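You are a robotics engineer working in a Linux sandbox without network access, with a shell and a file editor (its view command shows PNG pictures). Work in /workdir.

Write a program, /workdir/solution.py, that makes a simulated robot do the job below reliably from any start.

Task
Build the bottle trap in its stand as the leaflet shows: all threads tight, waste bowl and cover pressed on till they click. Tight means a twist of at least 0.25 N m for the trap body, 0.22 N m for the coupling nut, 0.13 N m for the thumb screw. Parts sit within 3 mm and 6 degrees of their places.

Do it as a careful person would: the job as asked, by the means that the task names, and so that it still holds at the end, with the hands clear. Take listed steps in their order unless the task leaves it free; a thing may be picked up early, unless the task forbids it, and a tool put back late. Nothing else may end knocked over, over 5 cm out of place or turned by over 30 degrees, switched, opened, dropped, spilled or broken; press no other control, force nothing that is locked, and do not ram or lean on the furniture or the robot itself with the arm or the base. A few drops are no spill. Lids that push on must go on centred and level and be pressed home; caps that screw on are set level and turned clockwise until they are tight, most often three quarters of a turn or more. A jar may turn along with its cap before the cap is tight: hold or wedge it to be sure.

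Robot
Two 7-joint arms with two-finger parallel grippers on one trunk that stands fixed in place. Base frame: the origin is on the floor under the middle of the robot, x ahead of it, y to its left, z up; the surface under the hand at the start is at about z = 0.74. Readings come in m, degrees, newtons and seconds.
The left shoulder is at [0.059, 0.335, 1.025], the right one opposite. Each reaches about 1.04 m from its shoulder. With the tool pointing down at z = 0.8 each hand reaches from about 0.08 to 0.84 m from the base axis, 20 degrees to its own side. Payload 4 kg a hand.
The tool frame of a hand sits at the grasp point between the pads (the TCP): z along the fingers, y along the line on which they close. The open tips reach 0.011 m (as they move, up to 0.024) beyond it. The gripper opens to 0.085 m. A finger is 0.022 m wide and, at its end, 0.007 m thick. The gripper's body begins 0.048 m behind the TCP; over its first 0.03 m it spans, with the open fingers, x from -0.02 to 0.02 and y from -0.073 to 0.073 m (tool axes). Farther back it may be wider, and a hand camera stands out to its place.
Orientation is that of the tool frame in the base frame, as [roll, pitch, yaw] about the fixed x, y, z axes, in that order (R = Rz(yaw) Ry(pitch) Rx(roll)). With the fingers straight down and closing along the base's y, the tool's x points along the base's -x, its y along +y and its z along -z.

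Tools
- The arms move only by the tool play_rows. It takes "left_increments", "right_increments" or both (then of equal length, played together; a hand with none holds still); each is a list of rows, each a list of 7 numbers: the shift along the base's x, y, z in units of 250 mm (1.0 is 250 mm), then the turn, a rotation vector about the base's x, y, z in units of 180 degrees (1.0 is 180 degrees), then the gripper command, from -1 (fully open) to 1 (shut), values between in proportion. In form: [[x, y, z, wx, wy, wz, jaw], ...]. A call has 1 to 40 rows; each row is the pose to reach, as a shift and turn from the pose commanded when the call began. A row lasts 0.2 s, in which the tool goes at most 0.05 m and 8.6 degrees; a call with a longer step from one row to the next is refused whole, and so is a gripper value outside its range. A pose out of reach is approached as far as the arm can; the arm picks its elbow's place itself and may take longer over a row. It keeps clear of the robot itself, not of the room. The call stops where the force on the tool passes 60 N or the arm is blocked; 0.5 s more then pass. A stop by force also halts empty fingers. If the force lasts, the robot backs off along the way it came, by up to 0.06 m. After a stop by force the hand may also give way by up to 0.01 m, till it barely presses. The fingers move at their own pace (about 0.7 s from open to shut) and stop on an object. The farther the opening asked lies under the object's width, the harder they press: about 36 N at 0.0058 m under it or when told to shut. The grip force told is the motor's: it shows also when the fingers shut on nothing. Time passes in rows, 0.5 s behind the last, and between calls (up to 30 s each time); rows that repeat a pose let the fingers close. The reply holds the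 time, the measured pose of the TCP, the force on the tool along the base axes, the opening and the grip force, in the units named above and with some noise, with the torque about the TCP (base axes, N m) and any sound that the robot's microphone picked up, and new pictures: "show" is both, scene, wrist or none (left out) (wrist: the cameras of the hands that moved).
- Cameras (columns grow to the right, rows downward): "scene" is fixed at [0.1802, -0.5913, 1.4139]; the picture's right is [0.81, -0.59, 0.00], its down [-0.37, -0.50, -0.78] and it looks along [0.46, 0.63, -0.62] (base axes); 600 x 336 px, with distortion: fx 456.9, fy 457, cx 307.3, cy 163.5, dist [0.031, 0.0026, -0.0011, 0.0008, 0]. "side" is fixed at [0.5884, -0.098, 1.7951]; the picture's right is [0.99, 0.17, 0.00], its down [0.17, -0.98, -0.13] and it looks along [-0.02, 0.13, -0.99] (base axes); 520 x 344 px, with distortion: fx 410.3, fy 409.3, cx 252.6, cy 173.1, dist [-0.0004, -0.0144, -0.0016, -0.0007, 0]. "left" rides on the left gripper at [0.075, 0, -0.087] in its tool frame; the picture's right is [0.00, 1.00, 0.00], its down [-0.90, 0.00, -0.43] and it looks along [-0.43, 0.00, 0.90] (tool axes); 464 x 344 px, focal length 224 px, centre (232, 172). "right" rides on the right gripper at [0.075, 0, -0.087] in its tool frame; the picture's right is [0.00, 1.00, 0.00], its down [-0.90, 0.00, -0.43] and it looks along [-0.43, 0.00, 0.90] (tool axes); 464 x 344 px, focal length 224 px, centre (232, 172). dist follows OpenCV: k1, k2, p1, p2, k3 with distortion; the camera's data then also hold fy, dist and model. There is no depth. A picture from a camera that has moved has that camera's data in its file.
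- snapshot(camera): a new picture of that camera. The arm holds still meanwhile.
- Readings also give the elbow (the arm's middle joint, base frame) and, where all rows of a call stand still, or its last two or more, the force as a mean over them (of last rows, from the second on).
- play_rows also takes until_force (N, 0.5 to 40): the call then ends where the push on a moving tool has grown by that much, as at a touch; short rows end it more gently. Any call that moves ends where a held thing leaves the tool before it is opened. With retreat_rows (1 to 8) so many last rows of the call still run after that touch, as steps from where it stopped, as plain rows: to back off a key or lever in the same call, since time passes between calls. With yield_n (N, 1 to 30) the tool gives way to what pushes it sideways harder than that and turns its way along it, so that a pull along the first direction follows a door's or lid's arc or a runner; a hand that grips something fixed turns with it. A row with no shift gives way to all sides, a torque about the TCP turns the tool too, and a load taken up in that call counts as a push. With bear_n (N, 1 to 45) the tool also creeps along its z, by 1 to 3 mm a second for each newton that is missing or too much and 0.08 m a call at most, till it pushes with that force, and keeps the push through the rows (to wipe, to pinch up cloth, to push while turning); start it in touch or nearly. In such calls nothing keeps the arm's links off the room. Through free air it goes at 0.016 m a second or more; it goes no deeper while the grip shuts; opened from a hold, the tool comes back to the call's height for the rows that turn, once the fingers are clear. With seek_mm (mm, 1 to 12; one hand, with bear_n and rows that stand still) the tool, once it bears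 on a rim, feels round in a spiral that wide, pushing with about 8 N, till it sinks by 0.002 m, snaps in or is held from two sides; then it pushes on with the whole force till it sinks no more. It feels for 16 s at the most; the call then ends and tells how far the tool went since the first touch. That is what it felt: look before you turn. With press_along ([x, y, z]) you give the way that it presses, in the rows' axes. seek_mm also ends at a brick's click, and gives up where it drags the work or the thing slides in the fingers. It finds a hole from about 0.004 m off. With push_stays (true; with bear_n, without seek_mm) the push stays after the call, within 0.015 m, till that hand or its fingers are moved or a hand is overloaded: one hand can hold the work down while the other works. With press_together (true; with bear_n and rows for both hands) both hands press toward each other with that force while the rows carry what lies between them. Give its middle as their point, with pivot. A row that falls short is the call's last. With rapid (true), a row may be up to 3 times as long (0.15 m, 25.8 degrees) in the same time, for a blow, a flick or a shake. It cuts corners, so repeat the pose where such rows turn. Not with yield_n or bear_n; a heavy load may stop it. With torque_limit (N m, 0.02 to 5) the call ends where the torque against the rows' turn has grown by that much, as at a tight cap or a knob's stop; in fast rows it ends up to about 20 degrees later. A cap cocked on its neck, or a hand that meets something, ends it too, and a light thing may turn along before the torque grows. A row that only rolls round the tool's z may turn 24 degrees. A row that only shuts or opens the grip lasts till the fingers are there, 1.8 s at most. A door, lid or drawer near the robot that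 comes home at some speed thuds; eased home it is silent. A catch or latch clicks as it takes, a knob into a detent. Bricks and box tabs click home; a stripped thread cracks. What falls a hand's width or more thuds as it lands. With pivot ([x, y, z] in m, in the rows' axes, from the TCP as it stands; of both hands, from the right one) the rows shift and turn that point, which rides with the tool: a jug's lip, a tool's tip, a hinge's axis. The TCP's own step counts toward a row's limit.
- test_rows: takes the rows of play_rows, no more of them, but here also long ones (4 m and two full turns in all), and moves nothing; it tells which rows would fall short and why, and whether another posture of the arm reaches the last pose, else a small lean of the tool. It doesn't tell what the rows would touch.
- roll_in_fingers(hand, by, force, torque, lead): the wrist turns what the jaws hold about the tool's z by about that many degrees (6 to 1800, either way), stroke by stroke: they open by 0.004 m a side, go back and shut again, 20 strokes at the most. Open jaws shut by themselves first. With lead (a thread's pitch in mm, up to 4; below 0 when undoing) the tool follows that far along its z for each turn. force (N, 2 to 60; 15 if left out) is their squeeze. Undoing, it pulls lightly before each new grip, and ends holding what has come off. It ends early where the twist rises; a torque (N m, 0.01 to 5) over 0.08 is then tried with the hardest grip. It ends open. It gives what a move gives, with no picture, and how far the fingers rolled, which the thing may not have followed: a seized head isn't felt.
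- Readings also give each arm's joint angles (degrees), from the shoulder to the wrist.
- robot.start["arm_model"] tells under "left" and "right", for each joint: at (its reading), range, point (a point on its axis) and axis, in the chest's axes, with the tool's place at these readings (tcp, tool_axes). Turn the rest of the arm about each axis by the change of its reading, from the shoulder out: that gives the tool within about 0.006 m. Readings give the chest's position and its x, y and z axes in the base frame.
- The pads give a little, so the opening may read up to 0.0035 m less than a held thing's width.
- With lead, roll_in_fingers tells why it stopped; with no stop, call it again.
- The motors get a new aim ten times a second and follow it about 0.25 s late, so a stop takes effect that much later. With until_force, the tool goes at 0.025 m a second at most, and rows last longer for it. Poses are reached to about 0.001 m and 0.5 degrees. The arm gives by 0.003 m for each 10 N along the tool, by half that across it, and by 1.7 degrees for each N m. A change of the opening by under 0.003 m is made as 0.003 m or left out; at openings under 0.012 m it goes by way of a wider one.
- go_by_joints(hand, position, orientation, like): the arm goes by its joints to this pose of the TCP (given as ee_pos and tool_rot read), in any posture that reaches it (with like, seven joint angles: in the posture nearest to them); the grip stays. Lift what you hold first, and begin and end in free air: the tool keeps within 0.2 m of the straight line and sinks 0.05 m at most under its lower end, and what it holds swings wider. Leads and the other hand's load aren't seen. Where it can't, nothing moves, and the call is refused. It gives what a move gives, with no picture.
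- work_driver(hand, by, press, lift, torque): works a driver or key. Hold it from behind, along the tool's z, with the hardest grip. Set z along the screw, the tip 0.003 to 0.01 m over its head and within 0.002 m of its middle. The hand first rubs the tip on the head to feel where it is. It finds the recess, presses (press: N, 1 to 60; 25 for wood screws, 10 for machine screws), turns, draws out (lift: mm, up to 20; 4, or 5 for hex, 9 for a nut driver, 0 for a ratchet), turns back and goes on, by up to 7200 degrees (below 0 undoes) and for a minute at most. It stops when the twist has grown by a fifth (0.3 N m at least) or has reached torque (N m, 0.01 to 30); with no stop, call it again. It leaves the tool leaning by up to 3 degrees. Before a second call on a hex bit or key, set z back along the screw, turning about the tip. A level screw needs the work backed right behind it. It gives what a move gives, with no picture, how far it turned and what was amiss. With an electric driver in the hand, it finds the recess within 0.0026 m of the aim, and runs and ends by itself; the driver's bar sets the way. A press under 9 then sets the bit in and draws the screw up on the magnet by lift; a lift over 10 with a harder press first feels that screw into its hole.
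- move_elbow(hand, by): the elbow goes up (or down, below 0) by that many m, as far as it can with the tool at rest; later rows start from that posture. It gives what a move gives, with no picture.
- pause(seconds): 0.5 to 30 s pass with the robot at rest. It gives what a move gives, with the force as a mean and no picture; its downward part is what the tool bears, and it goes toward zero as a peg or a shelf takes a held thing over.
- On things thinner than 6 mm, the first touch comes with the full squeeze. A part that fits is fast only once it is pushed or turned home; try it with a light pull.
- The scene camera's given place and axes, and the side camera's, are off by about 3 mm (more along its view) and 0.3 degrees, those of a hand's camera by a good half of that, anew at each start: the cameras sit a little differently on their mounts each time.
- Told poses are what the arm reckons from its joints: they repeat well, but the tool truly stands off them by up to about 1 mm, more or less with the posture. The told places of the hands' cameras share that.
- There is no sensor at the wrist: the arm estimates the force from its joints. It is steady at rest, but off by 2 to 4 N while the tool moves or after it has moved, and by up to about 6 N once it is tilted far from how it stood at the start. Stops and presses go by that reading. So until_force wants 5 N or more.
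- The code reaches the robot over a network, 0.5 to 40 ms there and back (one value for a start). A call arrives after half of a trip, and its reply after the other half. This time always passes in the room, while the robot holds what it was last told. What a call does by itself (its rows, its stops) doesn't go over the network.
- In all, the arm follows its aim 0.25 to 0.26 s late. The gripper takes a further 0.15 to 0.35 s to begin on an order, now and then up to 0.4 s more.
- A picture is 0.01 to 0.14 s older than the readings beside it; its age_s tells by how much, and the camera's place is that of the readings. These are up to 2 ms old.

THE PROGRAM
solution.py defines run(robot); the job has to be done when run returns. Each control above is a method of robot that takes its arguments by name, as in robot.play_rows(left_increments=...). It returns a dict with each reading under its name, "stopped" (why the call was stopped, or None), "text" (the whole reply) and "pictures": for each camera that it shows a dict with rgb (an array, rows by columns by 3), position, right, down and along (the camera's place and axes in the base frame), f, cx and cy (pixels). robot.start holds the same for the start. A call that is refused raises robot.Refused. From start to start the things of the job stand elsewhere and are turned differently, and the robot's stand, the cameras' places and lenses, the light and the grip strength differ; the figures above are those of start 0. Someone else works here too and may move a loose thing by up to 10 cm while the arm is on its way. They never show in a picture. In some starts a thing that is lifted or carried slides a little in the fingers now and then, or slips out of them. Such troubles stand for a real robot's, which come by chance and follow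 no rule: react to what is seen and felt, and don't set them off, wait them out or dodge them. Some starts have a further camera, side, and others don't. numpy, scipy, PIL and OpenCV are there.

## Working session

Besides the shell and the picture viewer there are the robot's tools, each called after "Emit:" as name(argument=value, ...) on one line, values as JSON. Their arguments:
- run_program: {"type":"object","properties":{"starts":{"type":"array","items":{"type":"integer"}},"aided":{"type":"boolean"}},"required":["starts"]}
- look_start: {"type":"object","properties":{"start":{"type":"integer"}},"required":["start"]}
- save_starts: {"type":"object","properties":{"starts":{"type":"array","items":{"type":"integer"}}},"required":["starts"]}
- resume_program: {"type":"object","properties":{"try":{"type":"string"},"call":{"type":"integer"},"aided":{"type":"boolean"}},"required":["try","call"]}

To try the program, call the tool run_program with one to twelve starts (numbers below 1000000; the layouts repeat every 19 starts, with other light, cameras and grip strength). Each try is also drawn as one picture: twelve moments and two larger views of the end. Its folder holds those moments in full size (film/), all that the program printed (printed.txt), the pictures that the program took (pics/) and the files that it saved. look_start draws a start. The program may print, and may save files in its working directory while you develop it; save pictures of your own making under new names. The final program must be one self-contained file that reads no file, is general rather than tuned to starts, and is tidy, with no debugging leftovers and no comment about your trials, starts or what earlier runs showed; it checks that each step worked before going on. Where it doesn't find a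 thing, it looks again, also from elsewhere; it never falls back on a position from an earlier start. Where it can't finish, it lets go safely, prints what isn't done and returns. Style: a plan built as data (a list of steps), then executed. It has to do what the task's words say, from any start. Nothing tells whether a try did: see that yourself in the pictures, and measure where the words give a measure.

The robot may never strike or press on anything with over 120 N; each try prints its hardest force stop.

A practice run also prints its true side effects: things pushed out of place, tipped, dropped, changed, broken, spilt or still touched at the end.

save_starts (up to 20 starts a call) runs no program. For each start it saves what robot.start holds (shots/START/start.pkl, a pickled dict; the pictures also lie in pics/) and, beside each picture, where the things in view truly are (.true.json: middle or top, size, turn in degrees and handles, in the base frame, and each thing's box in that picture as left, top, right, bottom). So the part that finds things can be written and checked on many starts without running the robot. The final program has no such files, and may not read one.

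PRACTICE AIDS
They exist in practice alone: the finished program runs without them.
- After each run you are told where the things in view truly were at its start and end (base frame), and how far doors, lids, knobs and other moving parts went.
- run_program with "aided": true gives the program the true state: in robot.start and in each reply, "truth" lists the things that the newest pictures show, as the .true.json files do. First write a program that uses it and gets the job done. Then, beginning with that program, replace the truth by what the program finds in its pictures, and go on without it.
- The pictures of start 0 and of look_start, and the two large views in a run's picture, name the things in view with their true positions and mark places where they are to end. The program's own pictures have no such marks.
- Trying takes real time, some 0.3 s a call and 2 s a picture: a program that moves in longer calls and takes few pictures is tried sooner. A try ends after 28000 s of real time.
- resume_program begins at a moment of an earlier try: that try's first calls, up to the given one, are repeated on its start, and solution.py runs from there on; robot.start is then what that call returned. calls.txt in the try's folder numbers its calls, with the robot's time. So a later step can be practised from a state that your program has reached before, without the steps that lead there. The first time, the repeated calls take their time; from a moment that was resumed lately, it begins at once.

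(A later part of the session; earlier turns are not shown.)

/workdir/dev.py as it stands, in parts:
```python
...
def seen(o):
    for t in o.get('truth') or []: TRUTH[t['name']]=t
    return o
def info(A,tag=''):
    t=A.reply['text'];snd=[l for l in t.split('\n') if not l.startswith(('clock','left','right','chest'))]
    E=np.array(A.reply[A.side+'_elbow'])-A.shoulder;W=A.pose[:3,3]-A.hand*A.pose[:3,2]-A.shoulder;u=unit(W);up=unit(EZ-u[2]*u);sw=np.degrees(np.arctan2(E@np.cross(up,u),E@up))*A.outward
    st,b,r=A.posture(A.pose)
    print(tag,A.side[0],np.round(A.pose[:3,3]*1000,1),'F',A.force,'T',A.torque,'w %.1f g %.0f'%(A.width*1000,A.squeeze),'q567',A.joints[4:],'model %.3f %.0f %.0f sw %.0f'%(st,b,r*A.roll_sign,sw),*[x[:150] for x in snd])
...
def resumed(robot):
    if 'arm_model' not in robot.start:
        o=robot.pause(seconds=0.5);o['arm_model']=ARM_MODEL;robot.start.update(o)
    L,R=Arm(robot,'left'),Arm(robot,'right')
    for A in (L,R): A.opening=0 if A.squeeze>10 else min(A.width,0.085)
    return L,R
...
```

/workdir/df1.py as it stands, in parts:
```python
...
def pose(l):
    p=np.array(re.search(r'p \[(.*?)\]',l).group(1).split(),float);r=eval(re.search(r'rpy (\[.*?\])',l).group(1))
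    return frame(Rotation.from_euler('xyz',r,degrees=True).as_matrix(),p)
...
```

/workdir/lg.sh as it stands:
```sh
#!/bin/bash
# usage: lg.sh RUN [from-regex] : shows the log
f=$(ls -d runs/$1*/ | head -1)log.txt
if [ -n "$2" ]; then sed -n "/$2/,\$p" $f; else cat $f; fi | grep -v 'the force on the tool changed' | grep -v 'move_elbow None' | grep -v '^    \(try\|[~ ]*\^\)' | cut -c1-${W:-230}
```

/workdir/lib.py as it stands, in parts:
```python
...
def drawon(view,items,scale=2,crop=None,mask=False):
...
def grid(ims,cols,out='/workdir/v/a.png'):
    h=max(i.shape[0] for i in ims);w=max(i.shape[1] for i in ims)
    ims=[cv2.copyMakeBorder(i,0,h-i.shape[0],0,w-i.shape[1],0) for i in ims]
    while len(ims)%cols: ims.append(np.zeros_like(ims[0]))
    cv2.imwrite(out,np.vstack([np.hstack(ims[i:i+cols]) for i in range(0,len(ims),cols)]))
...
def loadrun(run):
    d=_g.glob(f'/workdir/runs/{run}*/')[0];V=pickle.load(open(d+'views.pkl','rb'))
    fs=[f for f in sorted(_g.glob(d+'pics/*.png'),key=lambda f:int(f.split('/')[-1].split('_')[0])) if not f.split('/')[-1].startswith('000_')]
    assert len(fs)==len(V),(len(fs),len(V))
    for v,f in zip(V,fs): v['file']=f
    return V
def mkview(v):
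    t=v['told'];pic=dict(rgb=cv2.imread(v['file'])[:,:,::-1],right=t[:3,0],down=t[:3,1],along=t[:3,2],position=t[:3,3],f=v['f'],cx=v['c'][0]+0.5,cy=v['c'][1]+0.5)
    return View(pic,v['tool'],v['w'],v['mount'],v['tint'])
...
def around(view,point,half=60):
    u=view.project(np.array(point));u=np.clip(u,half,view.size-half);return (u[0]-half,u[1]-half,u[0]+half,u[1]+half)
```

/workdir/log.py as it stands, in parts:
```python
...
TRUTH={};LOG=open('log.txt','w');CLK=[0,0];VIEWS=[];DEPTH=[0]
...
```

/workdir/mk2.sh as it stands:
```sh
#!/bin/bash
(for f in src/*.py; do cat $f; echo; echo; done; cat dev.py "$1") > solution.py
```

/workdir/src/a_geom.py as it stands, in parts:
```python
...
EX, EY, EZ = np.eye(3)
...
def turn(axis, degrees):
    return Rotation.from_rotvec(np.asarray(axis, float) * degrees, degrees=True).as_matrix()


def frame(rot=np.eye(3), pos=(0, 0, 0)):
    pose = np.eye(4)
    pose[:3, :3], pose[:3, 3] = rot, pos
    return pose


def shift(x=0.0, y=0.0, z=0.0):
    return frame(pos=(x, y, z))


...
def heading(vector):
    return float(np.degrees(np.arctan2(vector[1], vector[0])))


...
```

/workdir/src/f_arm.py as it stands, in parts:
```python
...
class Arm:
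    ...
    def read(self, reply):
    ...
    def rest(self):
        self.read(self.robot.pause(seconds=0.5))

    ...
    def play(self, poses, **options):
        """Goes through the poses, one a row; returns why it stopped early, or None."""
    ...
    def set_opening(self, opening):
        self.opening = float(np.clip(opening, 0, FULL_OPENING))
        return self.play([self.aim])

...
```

```bash
cd /workdir; ./lg.sh 042 '==== trap cup' | grep -v 'confirm:' | cut -c1-200 | head -150
```

```text
  45  107.2  place ==== trap cup
  45  107.2    choose: left pitch 0 posture [ 0.46 40.86  3.19] -> [ 0.64 66.36 -2.41]
  59  120.9    feel: False l [460.4 129.8 820.5] F[-0.9 -0.5  1.4] T[-0.03 -0.17  0.02] w 62.0 g 0 goal [460.2 130.  820.9] 
  63  124.6  recover #### Trouble('the fingers missed the trap cup')
  64  125.6    withdraw r [ 370.4 -449.8 1100.1] F[ 1.4  0.4 -0.7] T[ 0.02  0.15 -0.17] w 30.0 g 0
  65  126.7    withdraw l [459.9 130.2 820.9] F[-1.1 -0.6  1.1] T[ 0.15 -0.21  0.09] w 0.0 g 29
  67  131.5  place ==== trap cup
  67  131.5    search ['trap cup']
  82  156.6    search: [('trap cup', '[542.4 157.5 756.2] yaw 60.9 tilt 0.2', 'TRUE [543. 159.] yaw -90.0 tilt 0 z [0.756, 0.814]')]
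  82  156.6    choose: left pitch 0 posture [ 0.53 48.29 54.09] -> [  0.64  66.36 -17.41]
  97  175.2    feel: False l [542.8 157.5 820.4] F[-0.7 -0.6  1.5] T[ 0.05 -0.21  0.13] w 62.0 g 0 goal [542.2 157.6 820.9] 
 105  182.4    grip: l [542.1 156.8 820.9] F[-0.6 -0.8 -0.2] T[ 0.11 -0.08  0.08] w 51.6 g 36
 110  189.1    check_held: in hand [-1.8  1.3 64.7] axis [  0.08  -0.17 -57.3 ] | [531.6  13.4 802.1] yaw 120.0 tilt 0.3 TRUE [532.  15.] yaw -30.0 tilt 0 z [0.801, 0.86]
 110  189.1    find_tower: stand 0.82 [586.    0.3 756. ] yaw 0.3 tilt 0.0 | stand [586.    0.3 756. ] yaw 0.3 tilt 0.0 TRUE [586.   1.] yaw -90.0 tilt 0 z [0.756, 0.79]
 120  199.6    feel: True l [588.1   0.8 841.2] F[-1.1 -0.4  3. ] T[ 0.18 -0.25  0.09] w 51.6 g 35 goal [587.9   0.9 836.7] foot 776.5
 120  199.6    let_go  part [586.    0.2 776.5] yaw 120.4 tilt 0.1
 120  199.6      withdraw l [588.1   0.8 841.2] F[-1.1 -0.4  3. ] T[ 0.18 -0.25  0.09] w 51.6 g 35
 124  202.7    inspect: True 0.70 [585.8  -0.4 776.2] yaw 121.8 tilt 0.3 vs [586.    0.3 776. ] TRUE [586.   1.] yaw -30.0 tilt 0 z [0.776, 0.834]
 124  202.7  place ==== hair sieve
 124  202.7    choose: left pitch 0 posture [ 0.51 46.92  6.67] -> [ 0.64 68.51 -2.59]
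 138  214.6    feel: False l [459.1  31.3 818.8] F[-0.1 -0.5  1.4] T[0.04 0.03 0.25] w 54.4 g 0 goal [459.5  31.  819. ] 
 146  221.2    grip: l [459.7  31.5 819. ] F[-1.8 -1.4  1.1] T[ 0.18 -0.27  0.09] w 44.8 g 36
 150  225.6    check_held: in hand [-0.2  0.4 62.3] axis [  0.06   0.26 -57.3 ] | [537.6  27.8 845.7] yaw 15.3 tilt 0.3 TRUE [538.  28.] yaw -9.0 tilt 0 z [0.845, 0.894]
 150  225.6    find_tower: stand 0.79 [585.7  -0.1 756. ] yaw 0.2 tilt 0.0 | trap cup [586.1  -0.4 776. ] yaw 120.4 tilt 0.0 TRUE [586.   1.] yaw -30.0 tilt 0 z [0.776, 0.834]
 160  238.1    feel: True l [587.2   0.2 857.8] F[-1.3 -1.1  2.4] T[ 0.18 -0.22  0.09] w 44.8 g 36 goal [586.6   0.2 853.3] foot 795.4
 160  238.1    let_go  part [586.6  -0.3 795.4] yaw 15.3 tilt 0.1
 160  238.1      withdraw l [587.2   0.2 857.8] F[-1.3 -1.1  2.4] T[ 0.18 -0.22  0.09] w 44.8 g 36
 164  241.3    inspect: True 0.71 [585.6  -0.6 795.3] yaw 15.3 tilt 1.0 vs [586.1  -0.4 795. ] TRUE [587.   0.] yaw -9.0 tilt 0 z [0.795, 0.844]
 164  241.3  place ==== cup seal
 164  241.3    choose: left pitch 0 posture [ 0.6  55.28 54.45] -> [ 0.62 63.75 40.48]
 178  253.5    feel: False l [613.9 124.2 787.6] F[-0.8 -1.   0.9] T[ 0.06 -0.13  0.13] w 15.6 g 0 goal [614.3 123.8 788.8] 
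 186  260.1    grip: l [614.3 123.3 788.3] F[-0.1 -0.7  0.3] T[ 0.22 -0.1   0.07] w 5.2 g 34
 190  264.6    check_held: in hand [ -1.1 -27.3  29.4] axis [  0.16   0.72 -57.3 ] | [571.7  53.  851.9] yaw 0.1 tilt 0.9 TRUE [571.  52.] yaw -90.0 tilt 4 z [0.855, 0.864]
 190  264.6    find_tower: stand 0.77 [585.7  -0.1 756. ] yaw 0.2 tilt 0.0 | trap cup [586.3  -0.4 776. ] yaw 120.4 tilt 0.0 TRUE [586.   1.] yaw -30.0 tilt 0 z [0.776, 0.834]
 194  267.8    check_held: in hand [ -0.9 -27.5  27.9] axis [  0.86   4.08 -57.15] | [586.4  -0.4 853.6] yaw 0.1 tilt 3.7 TRUE [586.  -1.] yaw -90.0 tilt 4 z [0.855, 0.864]
 208  278.5    let_go  part [586.8  -0.6 840.4] yaw 0.3 tilt 0.2
 208  278.5      withdraw l [562.4  -7.9 870.2] F[-0.6 -1.3  1. ] T[ 0.2  -0.12  0.08] w 5.2 g 34
 223  299.1    examine: False 0.34/0.53 [585.5  -1.7 828.9] yaw -1.2 tilt 21.1 TRUE [586.  -1.] yaw -89.0 tilt 23 z [0.813, 0.848]
 223  299.1  recover #### Trouble('the cup seal does not sit right')
 224  301.4    withdraw l [588.3  49.3 884.4] F[-0.8 -0.8  0.6] T[ 0.1  -0.16  0.1 ] w 85.2 g 0
 226  306.5    withdraw r [ 370.4 -449.8 1100.1] F[ 1.7 -1.7 -2. ] T[ 0.26  0.1  -0.07] w 30.0 g 0
 226  306.5  place ==== cup seal
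 226  306.5    level_ring 
 230  319.0      feel: False r [581.5  -7.9 846.7] F[ 2.  -1.9  0.8] T[ 0.2   0.15 -0.04] w 70.0 g 0 goal [582.6  -7.5 845.7] 
 246  333.9      feel: True r [586.4  -0.9 851.9] F[ 2.  -1.2 -0.1] T[ 0.17  0.3  -0.19] w 59.6 g 21 goal [586.3  -0.4 830.4] 
 255  342.1      feel: True r [586.8   0.2 851.5] F[ 1.  -0.9  0.2] T[ 0.13  0.24 -0.09] w 59.6 g 21 goal [587.3  -0.4 830.4] 
 259  348.0      feel: True r [586.4  -0.6 837.1] F[ 0.  -1.3  0.4] T[ 0.23 -0.19 -0.08] w 59.6 g 21 goal [585.3  -0.4 830.4] 
 259  348.0      withdraw r [586.4  -0.6 837.1] F[ 0.  -1.3  0.4] T[ 0.23 -0.19 -0.08] w 59.6 g 21
 273  368.2    examine: True 0.49/0.53 [586.3  -0.4 816.4] yaw 0.3 tilt 0.0 TRUE [586.   0.] yaw -92.0 tilt 0 z [0.816, 0.821]
 273  368.2  place ==== trap body
 273  368.2    choose: left pitch 0 posture [  0.61  61.98 -56.44] -> [ 0.66 76.6  90.38]
 284  384.4    feel: False l [640.7 219.8 844.1] F[-1.6 -1.1  1.2] T[ 0.11 -0.23  0.17] w 52.4 g 0 goal [640.3 220.2 844.5] 
 291  390.4    grip: l [640.4 219.9 844.6] F[-1.6 -0.9 -0.5] T[ 0.12 -0.13  0.1 ] w 42.0 g 35
 297  401.9    check_held: in hand [ 4.7  0.2 87.5] axis [  0.31  -0.06 -57.3 ] | [613.5  41.7 857.6] yaw -77.5 tilt 0.3 TRUE [615.  43.] yaw -72.0 tilt 1 z [0.855, 0.933]
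 297  401.9    find_tower: stand 0.75 [585.3  -0.3 756. ] yaw 0.2 tilt 0.0 | trap cup [585.7  -0.9 776. ] yaw 120.4 tilt 0.0 TRUE [586.   1.] yaw -30.0 tilt 0 z [0.776, 0.834]
 307  413.4    feel: True l [587.9   3.7 915.7] F[-2.  -0.4  1.7] T[ 0.03 -0.27  0.07] w 41.6 g 35 goal [588.6   3.4 910.5] foot 828.1
 307  413.4    let_go  part [585.   -0.6 828.1] yaw -77.5 tilt 0.1
 307  413.4      withdraw l [587.9   3.7 915.7] F[-2.  -0.4  1.7] T[ 0.03 -0.27  0.07] w 41.6 g 35
 311  416.5    inspect: True 0.61 [585.5  -0.8 827.4] yaw -78.1 tilt 0.9 vs [585.7  -0.9 827. ] TRUE [587.   1.] yaw -72.0 tilt 0 z [0.827, 0.903]
 311  416.5  screw ==== trap body
 319  438.4    find_tower: stand 0.80 [586.6   1.1 756. ] yaw 0.1 tilt 0.0 | trap body [587.2   1.2 827. ] yaw -77.6 tilt 0.0 TRUE [587.   1.] yaw -72.0 tilt 0 z [0.827, 0.903]
 327  445.9    feel: False r [587.2   1.6 915.1] F[ 1.5 -0.9 -0.8] T[0.16 0.21 0.01] w 52.4 g 0 goal [587.2   1.2 915.3] 
 335  452.6    grip: r [586.7   1.8 915.8] F[ 2.  -0.5 -0.8] T[0.2  0.21 0.  ] w 42.0 g 35
 337  458.5    play: r [586.    1.2 914. ] F[ 0.7 -0.7  4.1] T[ 0.11  0.36 -0.02] w 42.0 g 36 yaw -107.4
 346  470.3    grip: r [587.5   0.9 913.5] F[ 1.9 -1.3 -1.3] T[ 0.27  0.24 -0.09] w 41.6 g 36
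 348  476.0    play: r [586.6   2.  911.7] F[ 0.5 -1.2  2.1] T[ 0.21  0.14 -0.12] w 41.6 g 36 yaw -107.4
 359  489.4    grip: r [586.9   1.6 912.5] F[ 0.3 -1.4 -1.3] T[ 0.3   0.04 -0.03] w 41.6 g 36
 361  495.1    play: r [586.4   1.4 910.6] F[ 0.7 -0.1  1.7] T[ 0.37  0.4  -0.06] w 41.6 g 34 yaw -107.3
 372  508.7    grip: r [587.5   1.4 911. ] F[ 1.8 -1.5 -1. ] T[ 0.33  0.23 -0.2 ] w 41.6 g 36
 375  519.1      ! play_rows stopped in row 3 (right hand): the torque grew by the amount asked; the commanded pose is now the measured one
 375  519.1    play: r [587.    2.4 907.8] F[ 1.3 -1.3 -0.6] T[ 0.04  0.27 -0.09] w 41.6 g 35 yaw -77.6
 386  531.9    grip: r [587.4   1.4 910.6] F[ 2.  -1.1  2.5] T[ 0.26  0.14 -0.13] w 41.6 g 36
 388  533.9      ! play_rows stopped in row 3 (right hand): the torque grew by the amount asked; the commanded pose is now the measured one
 388  533.9    play: r [587.6   1.5 908.6] F[ 2.3 -0.6 -0.6] T[ 0.2   0.26 -0.07] w 41.6 g 36 yaw 170.9
 390  535.5    withdraw r [587.7   1.7 908.7] F[ 2.4 -0.6 -0.4] T[ 0.19  0.28 -0.06] w 51.6 g 0
 393  537.5    inspect: True 0.67 [587.1   1.1 821.5] yaw -89.1 tilt 0.5 vs [587.2   1.2 821. ] TRUE [586.   2.] yaw -82.0 tilt 0 z [0.821, 0.897]
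 393  537.5  place ==== dip pipe
 393  537.5    choose: left pitch 0 posture [ 0.53 55.28  0.25] -> [ 0.67 81.37 -2.3 ]
 409  556.9    feel: False l [549.7 220.5 877.3] F[-0.3 -0.3  2.3] T[-0.04 -0.06  0.1 ] w 42.0 g 0 goal [550.1 220.1 877.7] 
 417  563.6    grip: l [549.9 220.3 877.1] F[-0.9 -0.3  2.2] T[ 0.04 -0.1   0.23] w 31.6 g 36
 421  568.3    check_held: in hand [  0.7   1.5 120.8] axis [ -0.04   0.03 -57.3 ] | [539.1  28.3 908.8] yaw -15.0 tilt 0.4 TRUE [540.  29.] yaw -107.0 tilt 1 z [0.908, 1.036]
 421  568.3    find_tower: stand 0.78 [585.9   0.1 756. ] yaw 0.2 tilt 0.0 | trap body [585.9   0.1 821. ] yaw -89.2 tilt 0.0 TRUE [586.   2.] yaw -82.0 tilt 0 z [0.821, 0.897]
 426  580.3    feel: False l [586.1   1.9 946.2] F[-2.3  0.   7. ] T[ 0.17 -0.03  0.08] w 31.6 g 36 goal [586.1   1.7 942.2] foot 825.4
 426  580.3    let_go  part [585.9   0.1 825.4] yaw -15.0 tilt 0.1
 426  580.3      withdraw l [586.1   1.9 946.2] F[-2.3  0.   7. ] T[ 0.17 -0.03  0.08] w 31.6 g 36
 431  584.5    inspect: True 0.50 [586.1  -0.4 826. ] yaw -15.0 tilt 0.4 vs [585.9   0.1 825.4] TRUE [587.   1.] yaw -107.0 tilt 0 z [0.825, 0.952]
 431  584.5  place ==== pipe washer
 431  584.5    choose: left pitch 0 posture [  0.42  31.92 -29.  ] -> [  0.65  76.9  -31.17]
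 441  595.6    feel: False l [455.8 236.1 791.3] F[-0.8 -1.5  2. ] T[ 0.18 -0.19  0.2 ] w 18.4 g 0 goal [455.9 235.6 791.2] 
 449  601.7    grip: l [455.7 235.8 791.6] F[-0.9 -1.   0. ] T[ 0.11 -0.1   0.  ] w 7.6 g 36
 453  606.9    check_held: in hand [-0.1 17.3 27.2] axis [  0.02  -3.11 -57.22] | [530.3  -1.  965.1] yaw -14.7 tilt 3.0 TRUE [530.   0.] yaw -105.0 tilt 1 z [0.964, 0.972]
 453  606.9    find_tower: stand 0.80 [586.    0.3 756. ] yaw 0.1 tilt 0.0 | dip pipe [586.9   0.4 825.5] yaw -15.0 tilt 0.0 TRUE [587.   1.] yaw -107.0 tilt 0 z [0.825, 0.952]
 457  610.0    check_held: in hand [-0.8 18.2 26.7] axis [ -0.04  -3.93 -57.17] | [586.1  -0.1 960.5] yaw -14.9 tilt 0.8 TRUE [587.   1.] yaw -105.0 tilt 3 z [0.958, 0.968]
 470  619.6    let_go  part [586.6   0.8 950. ] yaw -14.9 tilt 0.1
 470  619.6      withdraw l [587.3  17.2 977.8] F[-0.7 -3.1  0.2] T[ 0.37 -0.06  0.09] w 7.6 g 36
 484  637.5    examine: True 0.61/0.69 [586.9   0.4 900. ] yaw -14.9 tilt 0.0 TRUE [588.   2.] yaw -107.0 tilt 0 z [0.9, 0.907]
 484  637.5  place ==== slip ring
 484  637.5    choose: left pitch 0 posture [  0.41  30.24 -64.21] -> [ 0.66 78.72 -2.38]
 499  659.5    feel: False l [460.2 304.9 785.6] F[-2.4 -1.2  1.4] T[ 0.21 -0.3   0.21] w 51.2 g 0 goal [460.1 304.8 785.8] 
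 501  661.8    grip: l [460.1 304.4 786.1] F[-2.5 -0.6  0.8] T[ 0.14 -0.38  0.17] w 40.4 g 36
 502  663.0      ! play_rows stopped in row 4 (left hand): the held thing left the tool; the commanded pose is now the measured one
 502  663.0  recover #### Trouble('the left hand did not arrive (stopped in row 4 (left hand): the held thing left the tool; the commanded pose is now the measured one)')
 503  664.0    withdraw l [459.9 304.1 816.7] F[-2.  -0.6 -0.6] T[ 0.12 -0.27  0.01] w 0.0 g 28
 506  668.7    withdraw r [ 370.3 -449.7 1099.9] F[ 0.9 -1.2 -2. ] T[ 0.25  0.1  -0.12] w 52.0 g 0
 506  668.7  place ==== slip ring
 506  668.7    search ['slip ring']
 518  686.4    search: [('slip ring', '[459.6 305.1 763.1] yaw -0.0 tilt 0.0', 'TRUE [460. 306.] yaw -89.0 tilt 0 z [0.763, 0.768]')]
 518  686.4    choose: left pitch 0 posture [  0.41  30.21 115.78] -> [ 0.66 78.72 -2.38]
 532  699.1    feel: False l [459.5 305.5 785.9] F[-0.9 -0.5  1. ] T[ 0.06 -0.11  0.14] w 50.4 g 0 goal [459.5 305.6 785.6] 
 540  706.0    grip: l [459.7 305.5 786.4] F[-2.6 -0.7  2.4] T[ 0.14 -0.17  0.1 ] w 40.4 g 36
 543  712.4      ! play_rows stopped in row 6 (left hand): the held thing left the tool; the commanded pose is now the measured one heard: thud
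 543  712.4  recover #### Trouble('the left hand did not arrive (stopped in row 6 (left hand): the held thing left the tool; the commanded pose is now the measured one)')
 544  713.4    withdraw r [ 370.4 -449.6 1099.8] F[ 2.5 -1.2 -2.5] T[ 0.17  0.31 -0.14] w 51.6 g 0
 545  714.4    withdraw l [538.6  27.1 991.4] F[-1.4  0.2  1.3] T[-0.01 -0.1   0.21] w 0.0 g 26
 547  719.5  place ==== slip ring
 547  719.5    search ['slip ring']
 561  741.1    search: [('slip ring', '[454.9 -70.1 756.2] yaw 0.0 tilt 0.0', 'TRUE [455. -68.] yaw -18.0 tilt 0 z [0.756, 0.761]')]
 561  741.1    choose: right pitch 0 posture [  0.48  37.85 -56.11] -> [ 0.66 78.52  2.4 ]
 575  760.3    feel: False r [455.2 -68.1 778.6] F[ 1.2 -0.3 -0.5] T[ 0.14  0.07 -0.22] w 51.6 g 0 goal [455.7 -68.3 778.7] 
 582  766.5    grip: r [456.2 -68.3 778.6] F[ 1.5  0.1 -2.3] T[ 0.08  0.11 -0.17] w 40.8 g 36
 586  772.2    check_held: in hand [-0.8 -0.4 22.2] axis [  0.13   0.08 -57.3 ] | [538.4 -27.4 963.9] yaw -60.0 tilt 0.1 TRUE [539. -27.] yaw -78.0 tilt 0 z [0.963, 0.968]
 586  772.2    find_tower: stand 0.80 [586.8   1.4 756. ] yaw 0.0 tilt 0.0 | dip pipe [587.6   1.1 825.4] yaw -15.0 tilt 0.0 TRUE [587.   2.] yaw -107.0 tilt 0 z [0.825, 0.952]
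 590  780.6    feel: False r [588.5   1.7 929.8] F[ 1.2 -1.4  6.4] T[ 0.21  0.33 -0.16] w 40.8 g 36 goal [588.4   1.1 925.3] foot 907.5
 590  780.6    let_go  part [587.7   1.7 907.5] yaw -60.0 tilt 0.2
 590  780.6      withdraw r [588.5   1.7 929.8] F[ 1.2 -1.4  6.4] T[ 0.21  0.33 -0.16] w 40.8 g 36
 606  802.6    examine: True 0.57/0.67 [587.6   1.1 907. ] yaw -60.0 tilt 0.0 TRUE [588.   2.] yaw -78.0 tilt 0 z [0.907, 0.912]
 606  802.6  place ==== coupling nut
 606  802.6    choose: left pitch 0 posture [ 0.49 40.47  0.05] -> [ 0.66 78.37 -2.29]
 621  820.9    feel: False l [543.2 334.4 789.9] F[-0.6 -1.3  2.7] T[ 0.27 -0.11 -0.01] w 61.2 g 0 goal [543.5 334.1 790. ] 
 624  824.0    grip: l [543.5 334.5 790.2] F[-1.5 -0.8  2.3] T[ 0.03 -0.21  0.15] w 50.4 g 35
 628  830.3    check_held: in hand [ 0.4  1.1 34.1] axis [ -0.06  -0.31 -57.3 ] | [538.8  28.2 964.1] yaw -29.8 tilt 0.3 TRUE [539.  29.] yaw -16.0 tilt 0 z [0.964, 0.993]
 628  830.3    find_tower: stand 0.79 [586.2   0.3 756. ] yaw 0.2 tilt 0.0 | dip pipe [587.3   0.2 825.5] yaw -15.0 tilt 0.0 TRUE [587.   1.] yaw -106.0 tilt 0 z [0.825, 0.952]
 638  844.9    feel: True l [586.9   0.9 927.2] F[-2.  -1.6  0.6] T[ 0.28 -0.21  0.09] w 50.4 g 35 goal [587.4   1.2 923.1] foot 893.1
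 638  844.9    let_go  part [586.7   0.  893.1] yaw -29.9 tilt 0.2
 638  844.9      withdraw l [586.9   0.9 927.2] F[-2.  -1.6  0.6] T[ 0.28 -0.21  0.09] w 50.4 g 35
 642  848.0    inspect: True 0.53 [586.5  -0.4 894.1] yaw -29.8 tilt 0.5 vs [587.3   0.2 893. ] TRUE [587.   1.] yaw -16.0 tilt 0 z [0.893, 0.922]
 642  848.0  screw ==== coupling nut
 648  859.3    find_tower: stand 0.78 [586.8   1.1 756. ] yaw 0.0 tilt 0.0 | coupling nut [587.3   0.6 893. ] yaw -29.9 tilt 0.0 TRUE [587.   1.] yaw -16.0 tilt 0 z [0.893, 0.922]
 656  867.7    feel: False r [586.4   0.7 927.1] F[ 1.1 -0.5  0.4] T[-0.03  0.04 -0.18] w 61.2 g 0 goal [587.3   0.6 926.9] 
 661  872.2    grip: r [587.1   0.6 926.9] F[ 0.6 -0.3 -1.6] T[ 0.04  0.02 -0.2 ] w 50.4 g 36
 663  878.1    play: r [586.9   0.9 925.3] F[0.5 0.2 1.8] T[ 0.07  0.24 -0.21] w 50.4 g 35 yaw -107.3
 674  891.9    grip: r [586.5   0.7 924.9] F[ 2.4  0.5 -2.1] T[ 0.31  0.49 -0.17] w 50.8 g 36
 676  897.5    play: r [586.9   0.  923.5] F[0.1 1.1 2.6] T[-0.03  0.23 -0.08] w 50.8 g 36 yaw -107.9
 687  910.8    grip: r [587.4   1.1 923.9] F[ 2.7 -0.3 -2. ] T[ 0.09  0.3  -0.1 ] w 50.4 g 36
 691  930.4    play: r [587.8   1.9 921.7] F[-0.8 -1.6  9.8] T[ 0.1   0.06 -0.25] w 50.4 g 35 yaw -107.2
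 702  944.1    grip: r [587.6   0.2 923.3] F[ 1.4 -0.7 -1.5] T[ 0.17  0.24 -0.14] w 50.8 g 35
 706  969.4      ! play_rows stopped in row 28 (right hand): the torque grew by the amount asked; the commanded pose is now the measured on
 706  969.4    play: r [587.4   1.5 920.3] F[ 1.8 -0.9 -2.1] T[ 0.13  0.27 -0.22] w 50.8 g 35 yaw -73.8
 717  982.4    grip: r [587.1   0.6 923. ] F[ 1.9  1.9 -1.5] T[-0.34  0.28 -0.2 ] w 50.4 g 36
 719  984.5      ! play_rows stopped in row 3 (right hand): the torque grew by the amount asked; the commanded pose is now the measured one
```

```bash
cd /workdir; ./lg.sh 042 ' 719 ' | grep -v 'confirm:' | cut -c1-200 | head -60
```

```text
 719  984.5      ! play_rows stopped in row 3 (right hand): the torque grew by the amount asked; the commanded pose is now the measured one
 719  984.5    play: r [587.6   1.5 921.8] F[ 1.3 -1.2 -1.9] T[ 0.17  0.02 -0.12] w 50.0 g 34 yaw 169.2
 721  986.5    withdraw r [587.6   1.6 921.8] F[ 1.2 -1.1 -2.1] T[ 0.18  0.04 -0.12] w 61.2 g 0
 724  988.9    inspect: False 0.38 [586.4   1.4 888.3] yaw -39.4 tilt 2.0 vs [587.3   0.6 889. ] TRUE [587.   1.] yaw -23.0 tilt 0 z [0.887, 0.916]
 724  988.9  recover #### Trouble('the coupling nut is not tight')
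 725  990.0    withdraw l [ 370.5  450.1 1099.3] F[-1.8 -1.   0.7] T[ 0.09 -0.15  0.09] w 60.4 g 0
 726  991.0    withdraw r [587.2   1.4 992.7] F[ 1.  -0.5 -2.3] T[ 0.16  0.09 -0.2 ] w 61.2 g 0
 729  996.8  screw ==== coupling nut
 734 1005.4    find_tower: stand 0.78 [587.4   1.6 756. ] yaw -0.0 tilt 0.0 | coupling nut [586.4   1.6 889. ] yaw -39.4 tilt 0.0 TRUE [587.   1.] yaw -23.0 tilt 0 z [0.887, 0.916]
 742 1013.7    feel: False r [586.4   2.  923.2] F[ 2.3 -1.2  0. ] T[ 0.2   0.14 -0.04] w 61.2 g 0 goal [586.4   1.6 922.9] 
 750 1020.4    grip: r [586.6   1.5 923.1] F[ 0.  -0.1 -2. ] T[ 0.12 -0.08 -0.15] w 50.4 g 36
 752 1022.5      ! play_rows stopped in row 3 (right hand): the torque grew by the amount asked; the commanded pose is now the measured one
 752 1022.5    play: r [587.2   1.5 922.2] F[ 2.1 -0.6 -0.4] T[ 0.02  0.31 -0.24] w 50.0 g 34 yaw 168.4
 763 1031.8    grip: r [586.4   1.6 922.3] F[ 1.4 -0.3 -1.7] T[ 0.1   0.1  -0.27] w 50.8 g 36
 765 1034.1      ! play_rows stopped in row 3 (right hand): the torque grew by the amount asked; the commanded pose is now the measured one
 765 1034.1    play: r [587.4   1.8 921.2] F[ 1.9 -0.8 -2.1] T[ 0.14  0.28 -0.16] w 50.4 g 34 yaw 167.2
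 767 1035.9    withdraw r [587.4   1.8 921.3] F[ 2.  -0.7 -2.2] T[ 0.14  0.26 -0.17] w 61.2 g 0
 770 1037.9    inspect: False 0.38 [586.4   1.7 888.6] yaw -49.1 tilt 0.4 vs [586.4   1.6 889. ] TRUE [587.   2.] yaw -26.0 tilt 0 z [0.887, 0.916]
 770 1037.9  recover #### Trouble('the coupling nut is not tight')
 771 1039.0    withdraw r [587.4   2.1 959.1] F[ 1.8 -1.4 -3. ] T[ 0.14  0.27 -0.2 ] w 61.2 g 0
 774 1044.7    withdraw l [ 370.5  450.  1099.3] F[-1.9 -1.3  1.5] T[ 0.25 -0.26  0.07] w 60.4 g 0
 774 1044.7  screw ==== coupling nut
 778 1050.9    find_tower: stand 0.75 [586.1   0.3 756. ] yaw 0.1 tilt 0.0 | coupling nut [585.8   1.3 889. ] yaw -49.1 tilt 0.0 TRUE [587.   2.] yaw -26.0 tilt 0 z [0.887, 0.916]
 786 1058.5    feel: False l [585.7   1.5 922.7] F[-2.4 -0.1  1.2] T[ 0.04 -0.36  0.12] w 60.4 g 0 goal [585.8   1.3 922.9] 
 788 1060.8    grip: l [585.9   1.6 922.9] F[-1.8 -0.6  0.7] T[ 0.05 -0.25 -0.01] w 50.8 g 35
 790 1062.6      ! play_rows stopped in row 2 (left hand): the torque grew by the amount asked; the commanded pose is now the measured one
 790 1062.6    play: l [587.1   1.7 921.7] F[-2.5 -0.5  0.2] T[ 0.17 -0.3   0.09] w 50.8 g 36 yaw 107.3
 801 1072.0    grip: l [586.3   2.2 923.2] F[-1.5 -0.5  0. ] T[ 0.23 -0.16  0.03] w 50.8 g 36
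 803 1074.6      ! play_rows stopped in row 4 (left hand): the torque grew by the amount asked; the commanded pose is now the measured one
 803 1074.6    play: l [587.    1.3 921.4] F[-2.3  0.3  0.8] T[-0.02 -0.34  0.2 ] w 50.4 g 34 yaw 99.6
 805 1076.3    withdraw l [587.    1.4 921.4] F[-2.7  0.2  0.3] T[ 0.01 -0.36  0.19] w 61.2 g 0
 808 1078.7    inspect: True 0.48 [586.2   0.8 888.9] yaw -57.6 tilt 0.7 vs [585.8   1.3 889. ] TRUE [587.   1.] yaw -26.0 tilt 0 z [0.887, 0.916]
 808 1078.7  place ==== waste bowl
 808 1078.7    choose: right pitch 0 posture [ 0.46 40.86 -3.01] -> [ 0.69 89.72  2.52]
 823 1096.5    feel: False r [ 461.2 -127.8  818.9] F[ 2.   0.  -1.7] T[ 0.02  0.19 -0.09] w 58.4 g 0 goal [ 461.3 -128.5  819.2] 
 831 1103.3    grip: r [ 461.1 -128.7  819.7] F[ 1.4 -0.3 -1.7] T[ 0.16  0.22 -0.24] w 48.0 g 35
 835 1108.0    check_held: in hand [ 0.1 -0.4 63.2] axis [  0.03  -0.   -57.3 ] | [538.3 -25.8 963.7] yaw 0.3 tilt 0.2 TRUE [538. -26.] yaw -90.0 tilt 0 z [0.963, 1.012]
 835 1108.0    find_tower: stand 0.78 [587.7   1.5 756. ] yaw -0.0 tilt 0.0 | dip pipe [585.2   0.9 825.4] yaw -15.0 tilt 0.0 TRUE [587.   2.] yaw -109.0 tilt 0 z [0.825, 0.952]
 845 1118.2    feel: False r [586.3   0.4 998.7] F[0.7 0.2 2.8] T[-0.05  0.1  -0.31] w 48.0 g 35 goal [585.2   0.5 994.4] foot 935.4
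 845 1118.2    let_go  part [586.6   0.9 935.4] yaw 0.2 tilt 0.3
 845 1118.2      withdraw r [586.3   0.4 998.7] F[0.7 0.2 2.8] T[-0.05  0.1  -0.31] w 48.0 g 35
 849 1121.7    inspect: True 0.44 [586.4  -0.1 934.1] yaw 0.2 tilt 2.6 vs [585.2   0.9 935.2] TRUE [587.   1.] yaw -91.0 tilt 0 z [0.935, 0.983]
 849 1121.7  press ==== waste bowl
 852 1123.6    find_tower: stand 0.72 [587.8   1.1 756. ] yaw -0.1 tilt 0.0 | waste bowl [587.2   1.3 935.3] yaw 0.0 tilt 0.0 TRUE [587.   1.] yaw -91.0 tilt 0 z [0.935, 0.983]
 860 1130.5    feel: False r [587.3   1.  998.2] F[ 2.1 -0.4 -1.4] T[-0.01  0.28 -0.1 ] w 58.0 g 0 goal [587.2   1.3 998. ] 
 864 1134.4    grip: r [587.2   1.2 998.2] F[ 0.6 -0.1 -0.6] T[ 0.07  0.09 -0.27] w 48.0 g 36
 871 1142.3      ! play_rows None heard: snap
 871 1142.3    withdraw r [588.5   2.1 996.5] F[-1.1 -2.4 20.4] T[ 0.16  0.14 -0.16] w 48.0 g 36
 874 1145.1  place ==== waste gasket
 874 1145.1    choose: right pitch 0 posture [ 0.52 44.6  35.55] -> [ 0.67 86.94 45.98]
 882 1153.9    feel: False r [ 544.6 -153.   789.6] F[ 0.9 -1.4 -0.5] T[ 0.22  0.14 -0.08] w 17.6 g 0 goal [ 544.7 -153.4  789.6] 
 890 1160.1    grip: r [ 544.7 -153.3  789.6] F[ 1.4  0.  -1.3] T[ 0.09  0.18 -0.07] w 7.2 g 36
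 892 1163.8      ! play_rows stopped in row 10 (right hand): the held thing left the tool; the commanded pose is now the measured one heard: thud
 892 1163.8  recover #### Trouble('the right hand did not arrive (stopped in row 10 (right hand): the held thing left the tool; the commanded pose is now the measured one)')
 893 1164.8    withdraw l [ 371.3  449.1 1099.6] F[-2.6 -1.2  0.3] T[ 0.17 -0.29  0.15] w 61.2 g 0
 894 1165.8    withdraw r [ 526.6   -9.7 1024.3] F[ 1.3  0.7 -1.8] T[-0.11  0.18 -0.1 ] w 0.0 g 29
 896 1170.9  place ==== waste gasket
 896 1170.9    search ['waste gasket']
 965 1277.0  recover #### Trouble('not to be seen: waste gasket')
 966 1278.7    withdraw r [ 605.9 -329.7 1022.3] F[ 2.3 -0.1 -1.1] T[ 0.01  0.32 -0.16] w 10.0 g 0
```

```bash
cd /workdir; cat > t1.py <<'E'
from lib import *
V=loadrun('042');vs=[v for v in V if 896<v['call']<912]
print(vs[-1]['truth']['waste gasket'])
ims=[]
for v in vs[:4]:
    w=mkview(v);ims.append(drawon(w,[],scale=4,crop=around(w,[0.491,0.041,0.769],70)))
grid(ims,4)
E
python t1.py; ls runs/042_start7/; cat runs/042_start7/printed.txt
```

```text
{'name': 'waste gasket', 'centre': [0.491, 0.041, 0.769], 'size': [0.06, 0.06, 0.005], 'yaw': 157.0, 'tilt': 159, 'foot_top_z': [0.753, 0.785]}
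calls.txt
film
film.png
log.txt
pics
printed.txt
solution.py
views.pkl
Stopped: not to be seen: waste gasket. Not done: place the waste gasket, place the fibre washer, place the waste strainer, place the thumb screw, screw the thumb screw, place the waste cover, press the waste cover
```

View /workdir/v/a.png

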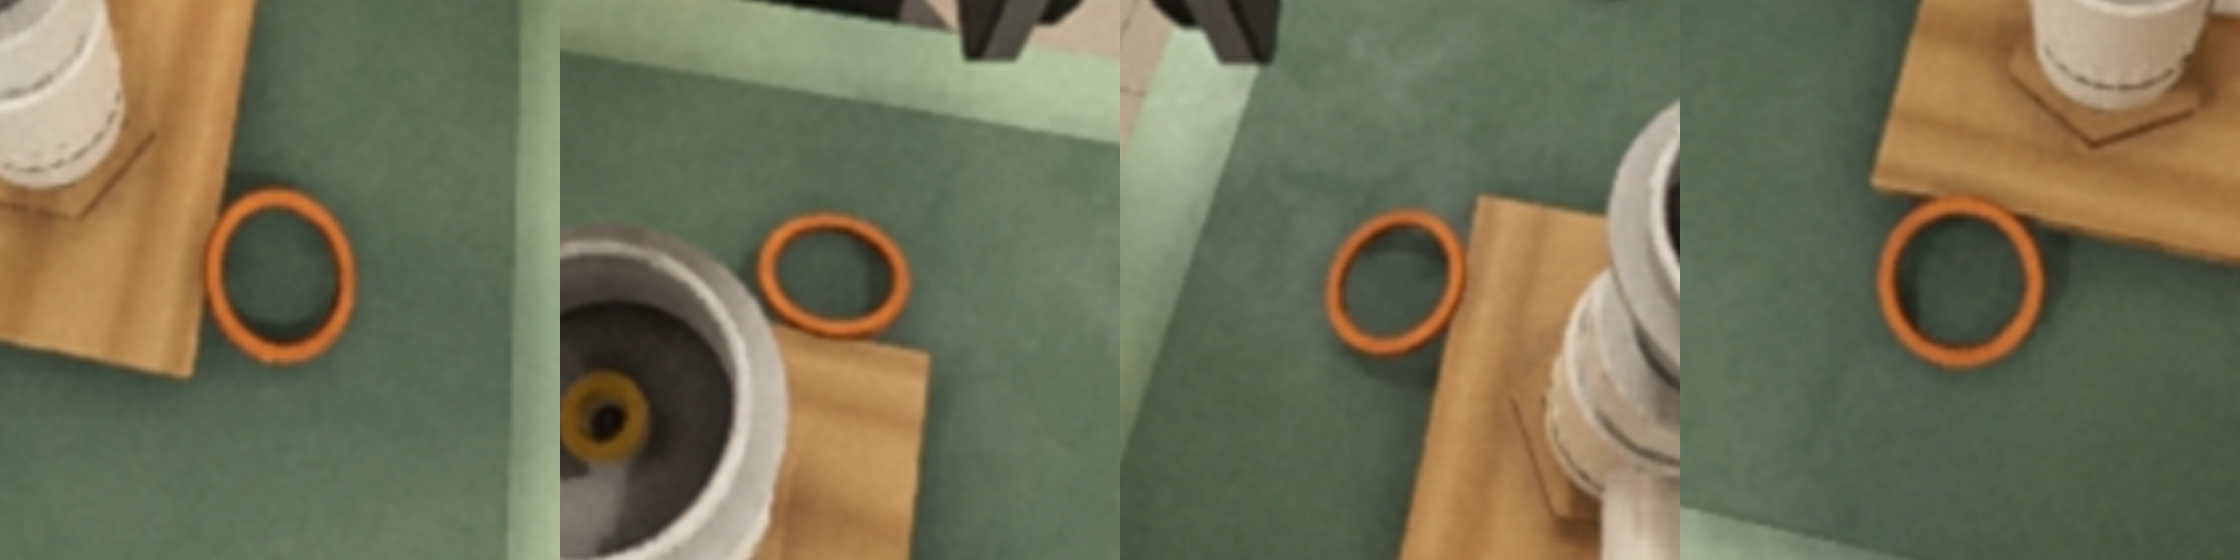

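```bash
cd /workdir; cat dev.py; sed -n '370,378p;700,708p' runs/042_start7/calls.txt | cut -c1-150
```

```text
# ---- dev helpers
import pickle
np.set_printoptions(suppress=True,precision=3,linewidth=220)
TRUTH={}
def seen(o):
    for t in o.get('truth') or []: TRUTH[t['name']]=t
    return o
def info(A,tag=''):
    t=A.reply['text'];snd=[l for l in t.split('\n') if not l.startswith(('clock','left','right','chest'))]
    E=np.array(A.reply[A.side+'_elbow'])-A.shoulder;W=A.pose[:3,3]-A.hand*A.pose[:3,2]-A.shoulder;u=unit(W);up=unit(EZ-u[2]*u);sw=np.degrees(np.arctan2(E@np.cross(up,u),E@up))*A.outward
    st,b,r=A.posture(A.pose)
    print(tag,A.side[0],np.round(A.pose[:3,3]*1000,1),'F',A.force,'T',A.torque,'w %.1f g %.0f'%(A.width*1000,A.squeeze),'q567',A.joints[4:],'model %.3f %.0f %.0f sw %.0f'%(st,b,r*A.roll_sign,sw),*[x[:150] for x in snd])
def tr(robot,*names,cam='scene'):
    seen(robot.snapshot(camera=cam))
    for n in names:
        t=TRUTH.get(n)
        if t: print('   ',n,t['centre'],'yaw',t['yaw'],'tilt',t['tilt'],t['foot_top_z'])
def resumed(robot):
    if 'arm_model' not in robot.start:
        o=robot.pause(seconds=0.5);o['arm_model']=ARM_MODEL;robot.start.update(o)
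    L,R=Arm(robot,'left'),Arm(robot,'right')
    for A in (L,R): A.opening=0 if A.squeeze>10 else min(A.width,0.085)
    return L,R
ARM_MODEL={'left': {'at': [-27.2, 17.85, -46.52, 81.68, 12.9, 85.92, 161.1], 'range': [[-175.0, 175.0], [-126.0, 126.0], [-175.0, 175.0], [2.0, 145.0], [-175.0, 175.0], [-117.0, 117.0], [-175.0, 175.0]], 'point': [[0.06, 0.33, -0.1284], [0.0575, 0.3348, 0.0], [0.112, 0.3699, 0.2003], [0.1674, 0.3935, 0.4019], [0.3623, 0.3204, 0.3886], [0.4622, 0.2862, 0.3811], [0.4622, 0.286, 0.2136]], 'axis': [[0.0, 0.0, -1.0], [-0.4571, 0.8894, 0.0], [0.2726, 0.1401, 0.9519], [0.2998, 0.9277, -0.2224], [0.9441, -0.3221, -0.0709], [0.3229, 0.9464, 0.0004], [0.0004, 0.0003, -1.0]], 'slides': [False, False, False, False, False, False, False], 'tcp': [0.4623, 0.2861, 0.0716], 'tool_axes': [[-1.0, -0.001, -0.0004], [-0.001, 1.0, 0.0003], [0.0004, 0.0003, -1.0]]}, 'right': {'at': [-3.85, 31.71, -41.08, 77.37, 20.57, 78.25, 143.12], 'range': [[-175.0, 175.0], [-126.0, 126.0], [-175.0, 175.0], [2.0, 145.0], [-175.0, 175.0], [-117.0, 117.0], [-175.0, 175.0]], 'point': [[0.06, -0.33, -0.1284], [0.0596, -0.3354, 0.0], [0.1696, -0.3491, 0.179], [0.2767, -0.3515, 0.3601], [0.4364, -0.2235, 0.3205], [0.5192, -0.1609, 0.2993], [0.5193, -0.1602, 0.1318]], 'axis': [[0.0, 0.0, 1.0], [0.0671, 0.9977, 0.0], [-0.5245, 0.0353, -0.8507], [-0.5072, 0.7896, 0.3455], [-0.782, -0.5901, 0.2006], [-0.6021, 0.7984, 0.0013], [-0.0017, -0.0029, 1.0]], 'slides': [False, False, False, False, False, False, False], 'tcp': [0.5196, -0.1598, -0.0102], 'tool_axes': [[-1.0, -0.0024, -0.0017], [-0.0024, 1.0, 0.0029], [0.0017, 0.0029, -1.0]]}}
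370 505.9 s play_rows
371 506.7 s play_rows
372 508.7 s play_rows
373 509.6 s play_rows
374 518.1 s play_rows
375 519.1 s play_rows
376 519.9 s play_rows
377 521.0 s play_rows
378 525.2 s play_rows
700 941.5 s play_rows
701 942.3 s play_rows
702 944.1 s play_rows
703 945.0 s play_rows
704 953.5 s play_rows
705 961.6 s play_rows
706 969.4 s play_rows
707 970.1 s play_rows
708 971.2 s play_rows
```

```bash
cd /workdir; cat > x3.py <<'E'
def run(robot):
    L,R=resumed(robot);A=R
    info(A,'start')
    def yaws():
        seen(robot.snapshot(camera='scene'))
        return [TRUTH[n]['yaw'] for n in ('trap body','trap cup','coupling nut')]
    for i in range(16):
        A.play([A.aim@frame(turn(EZ,1.5))]*4)
        print(i,'yaw %.1f'%heading(A.pose[:3,0]),'z %.1f'%(A.pose[2,3]*1000),'F',A.force,'T',A.torque,yaws(),[l for l in A.reply['text'].split('\n') if 'heard' in l])
    for i in range(4):
        A.rest();print('rest',A.force,A.torque)
    A.read(robot.pause(seconds=3));print('rest3',A.force,A.torque);print(A.reply['text'])
    for i in range(4):
        A.play([A.aim@shift(z=-0.003)]*3);print('up',A.force,A.torque,'yaw %.1f'%heading(A.pose[:3,0]))
    A.set_opening(0.06)
    for i in range(5):
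        A.rest();print('open',A.force,A.torque,'yaw %.1f'%heading(A.pose[:3,0]))
    print(yaws())
E
./mk2.sh x3.py
```

```text
(no output)
```

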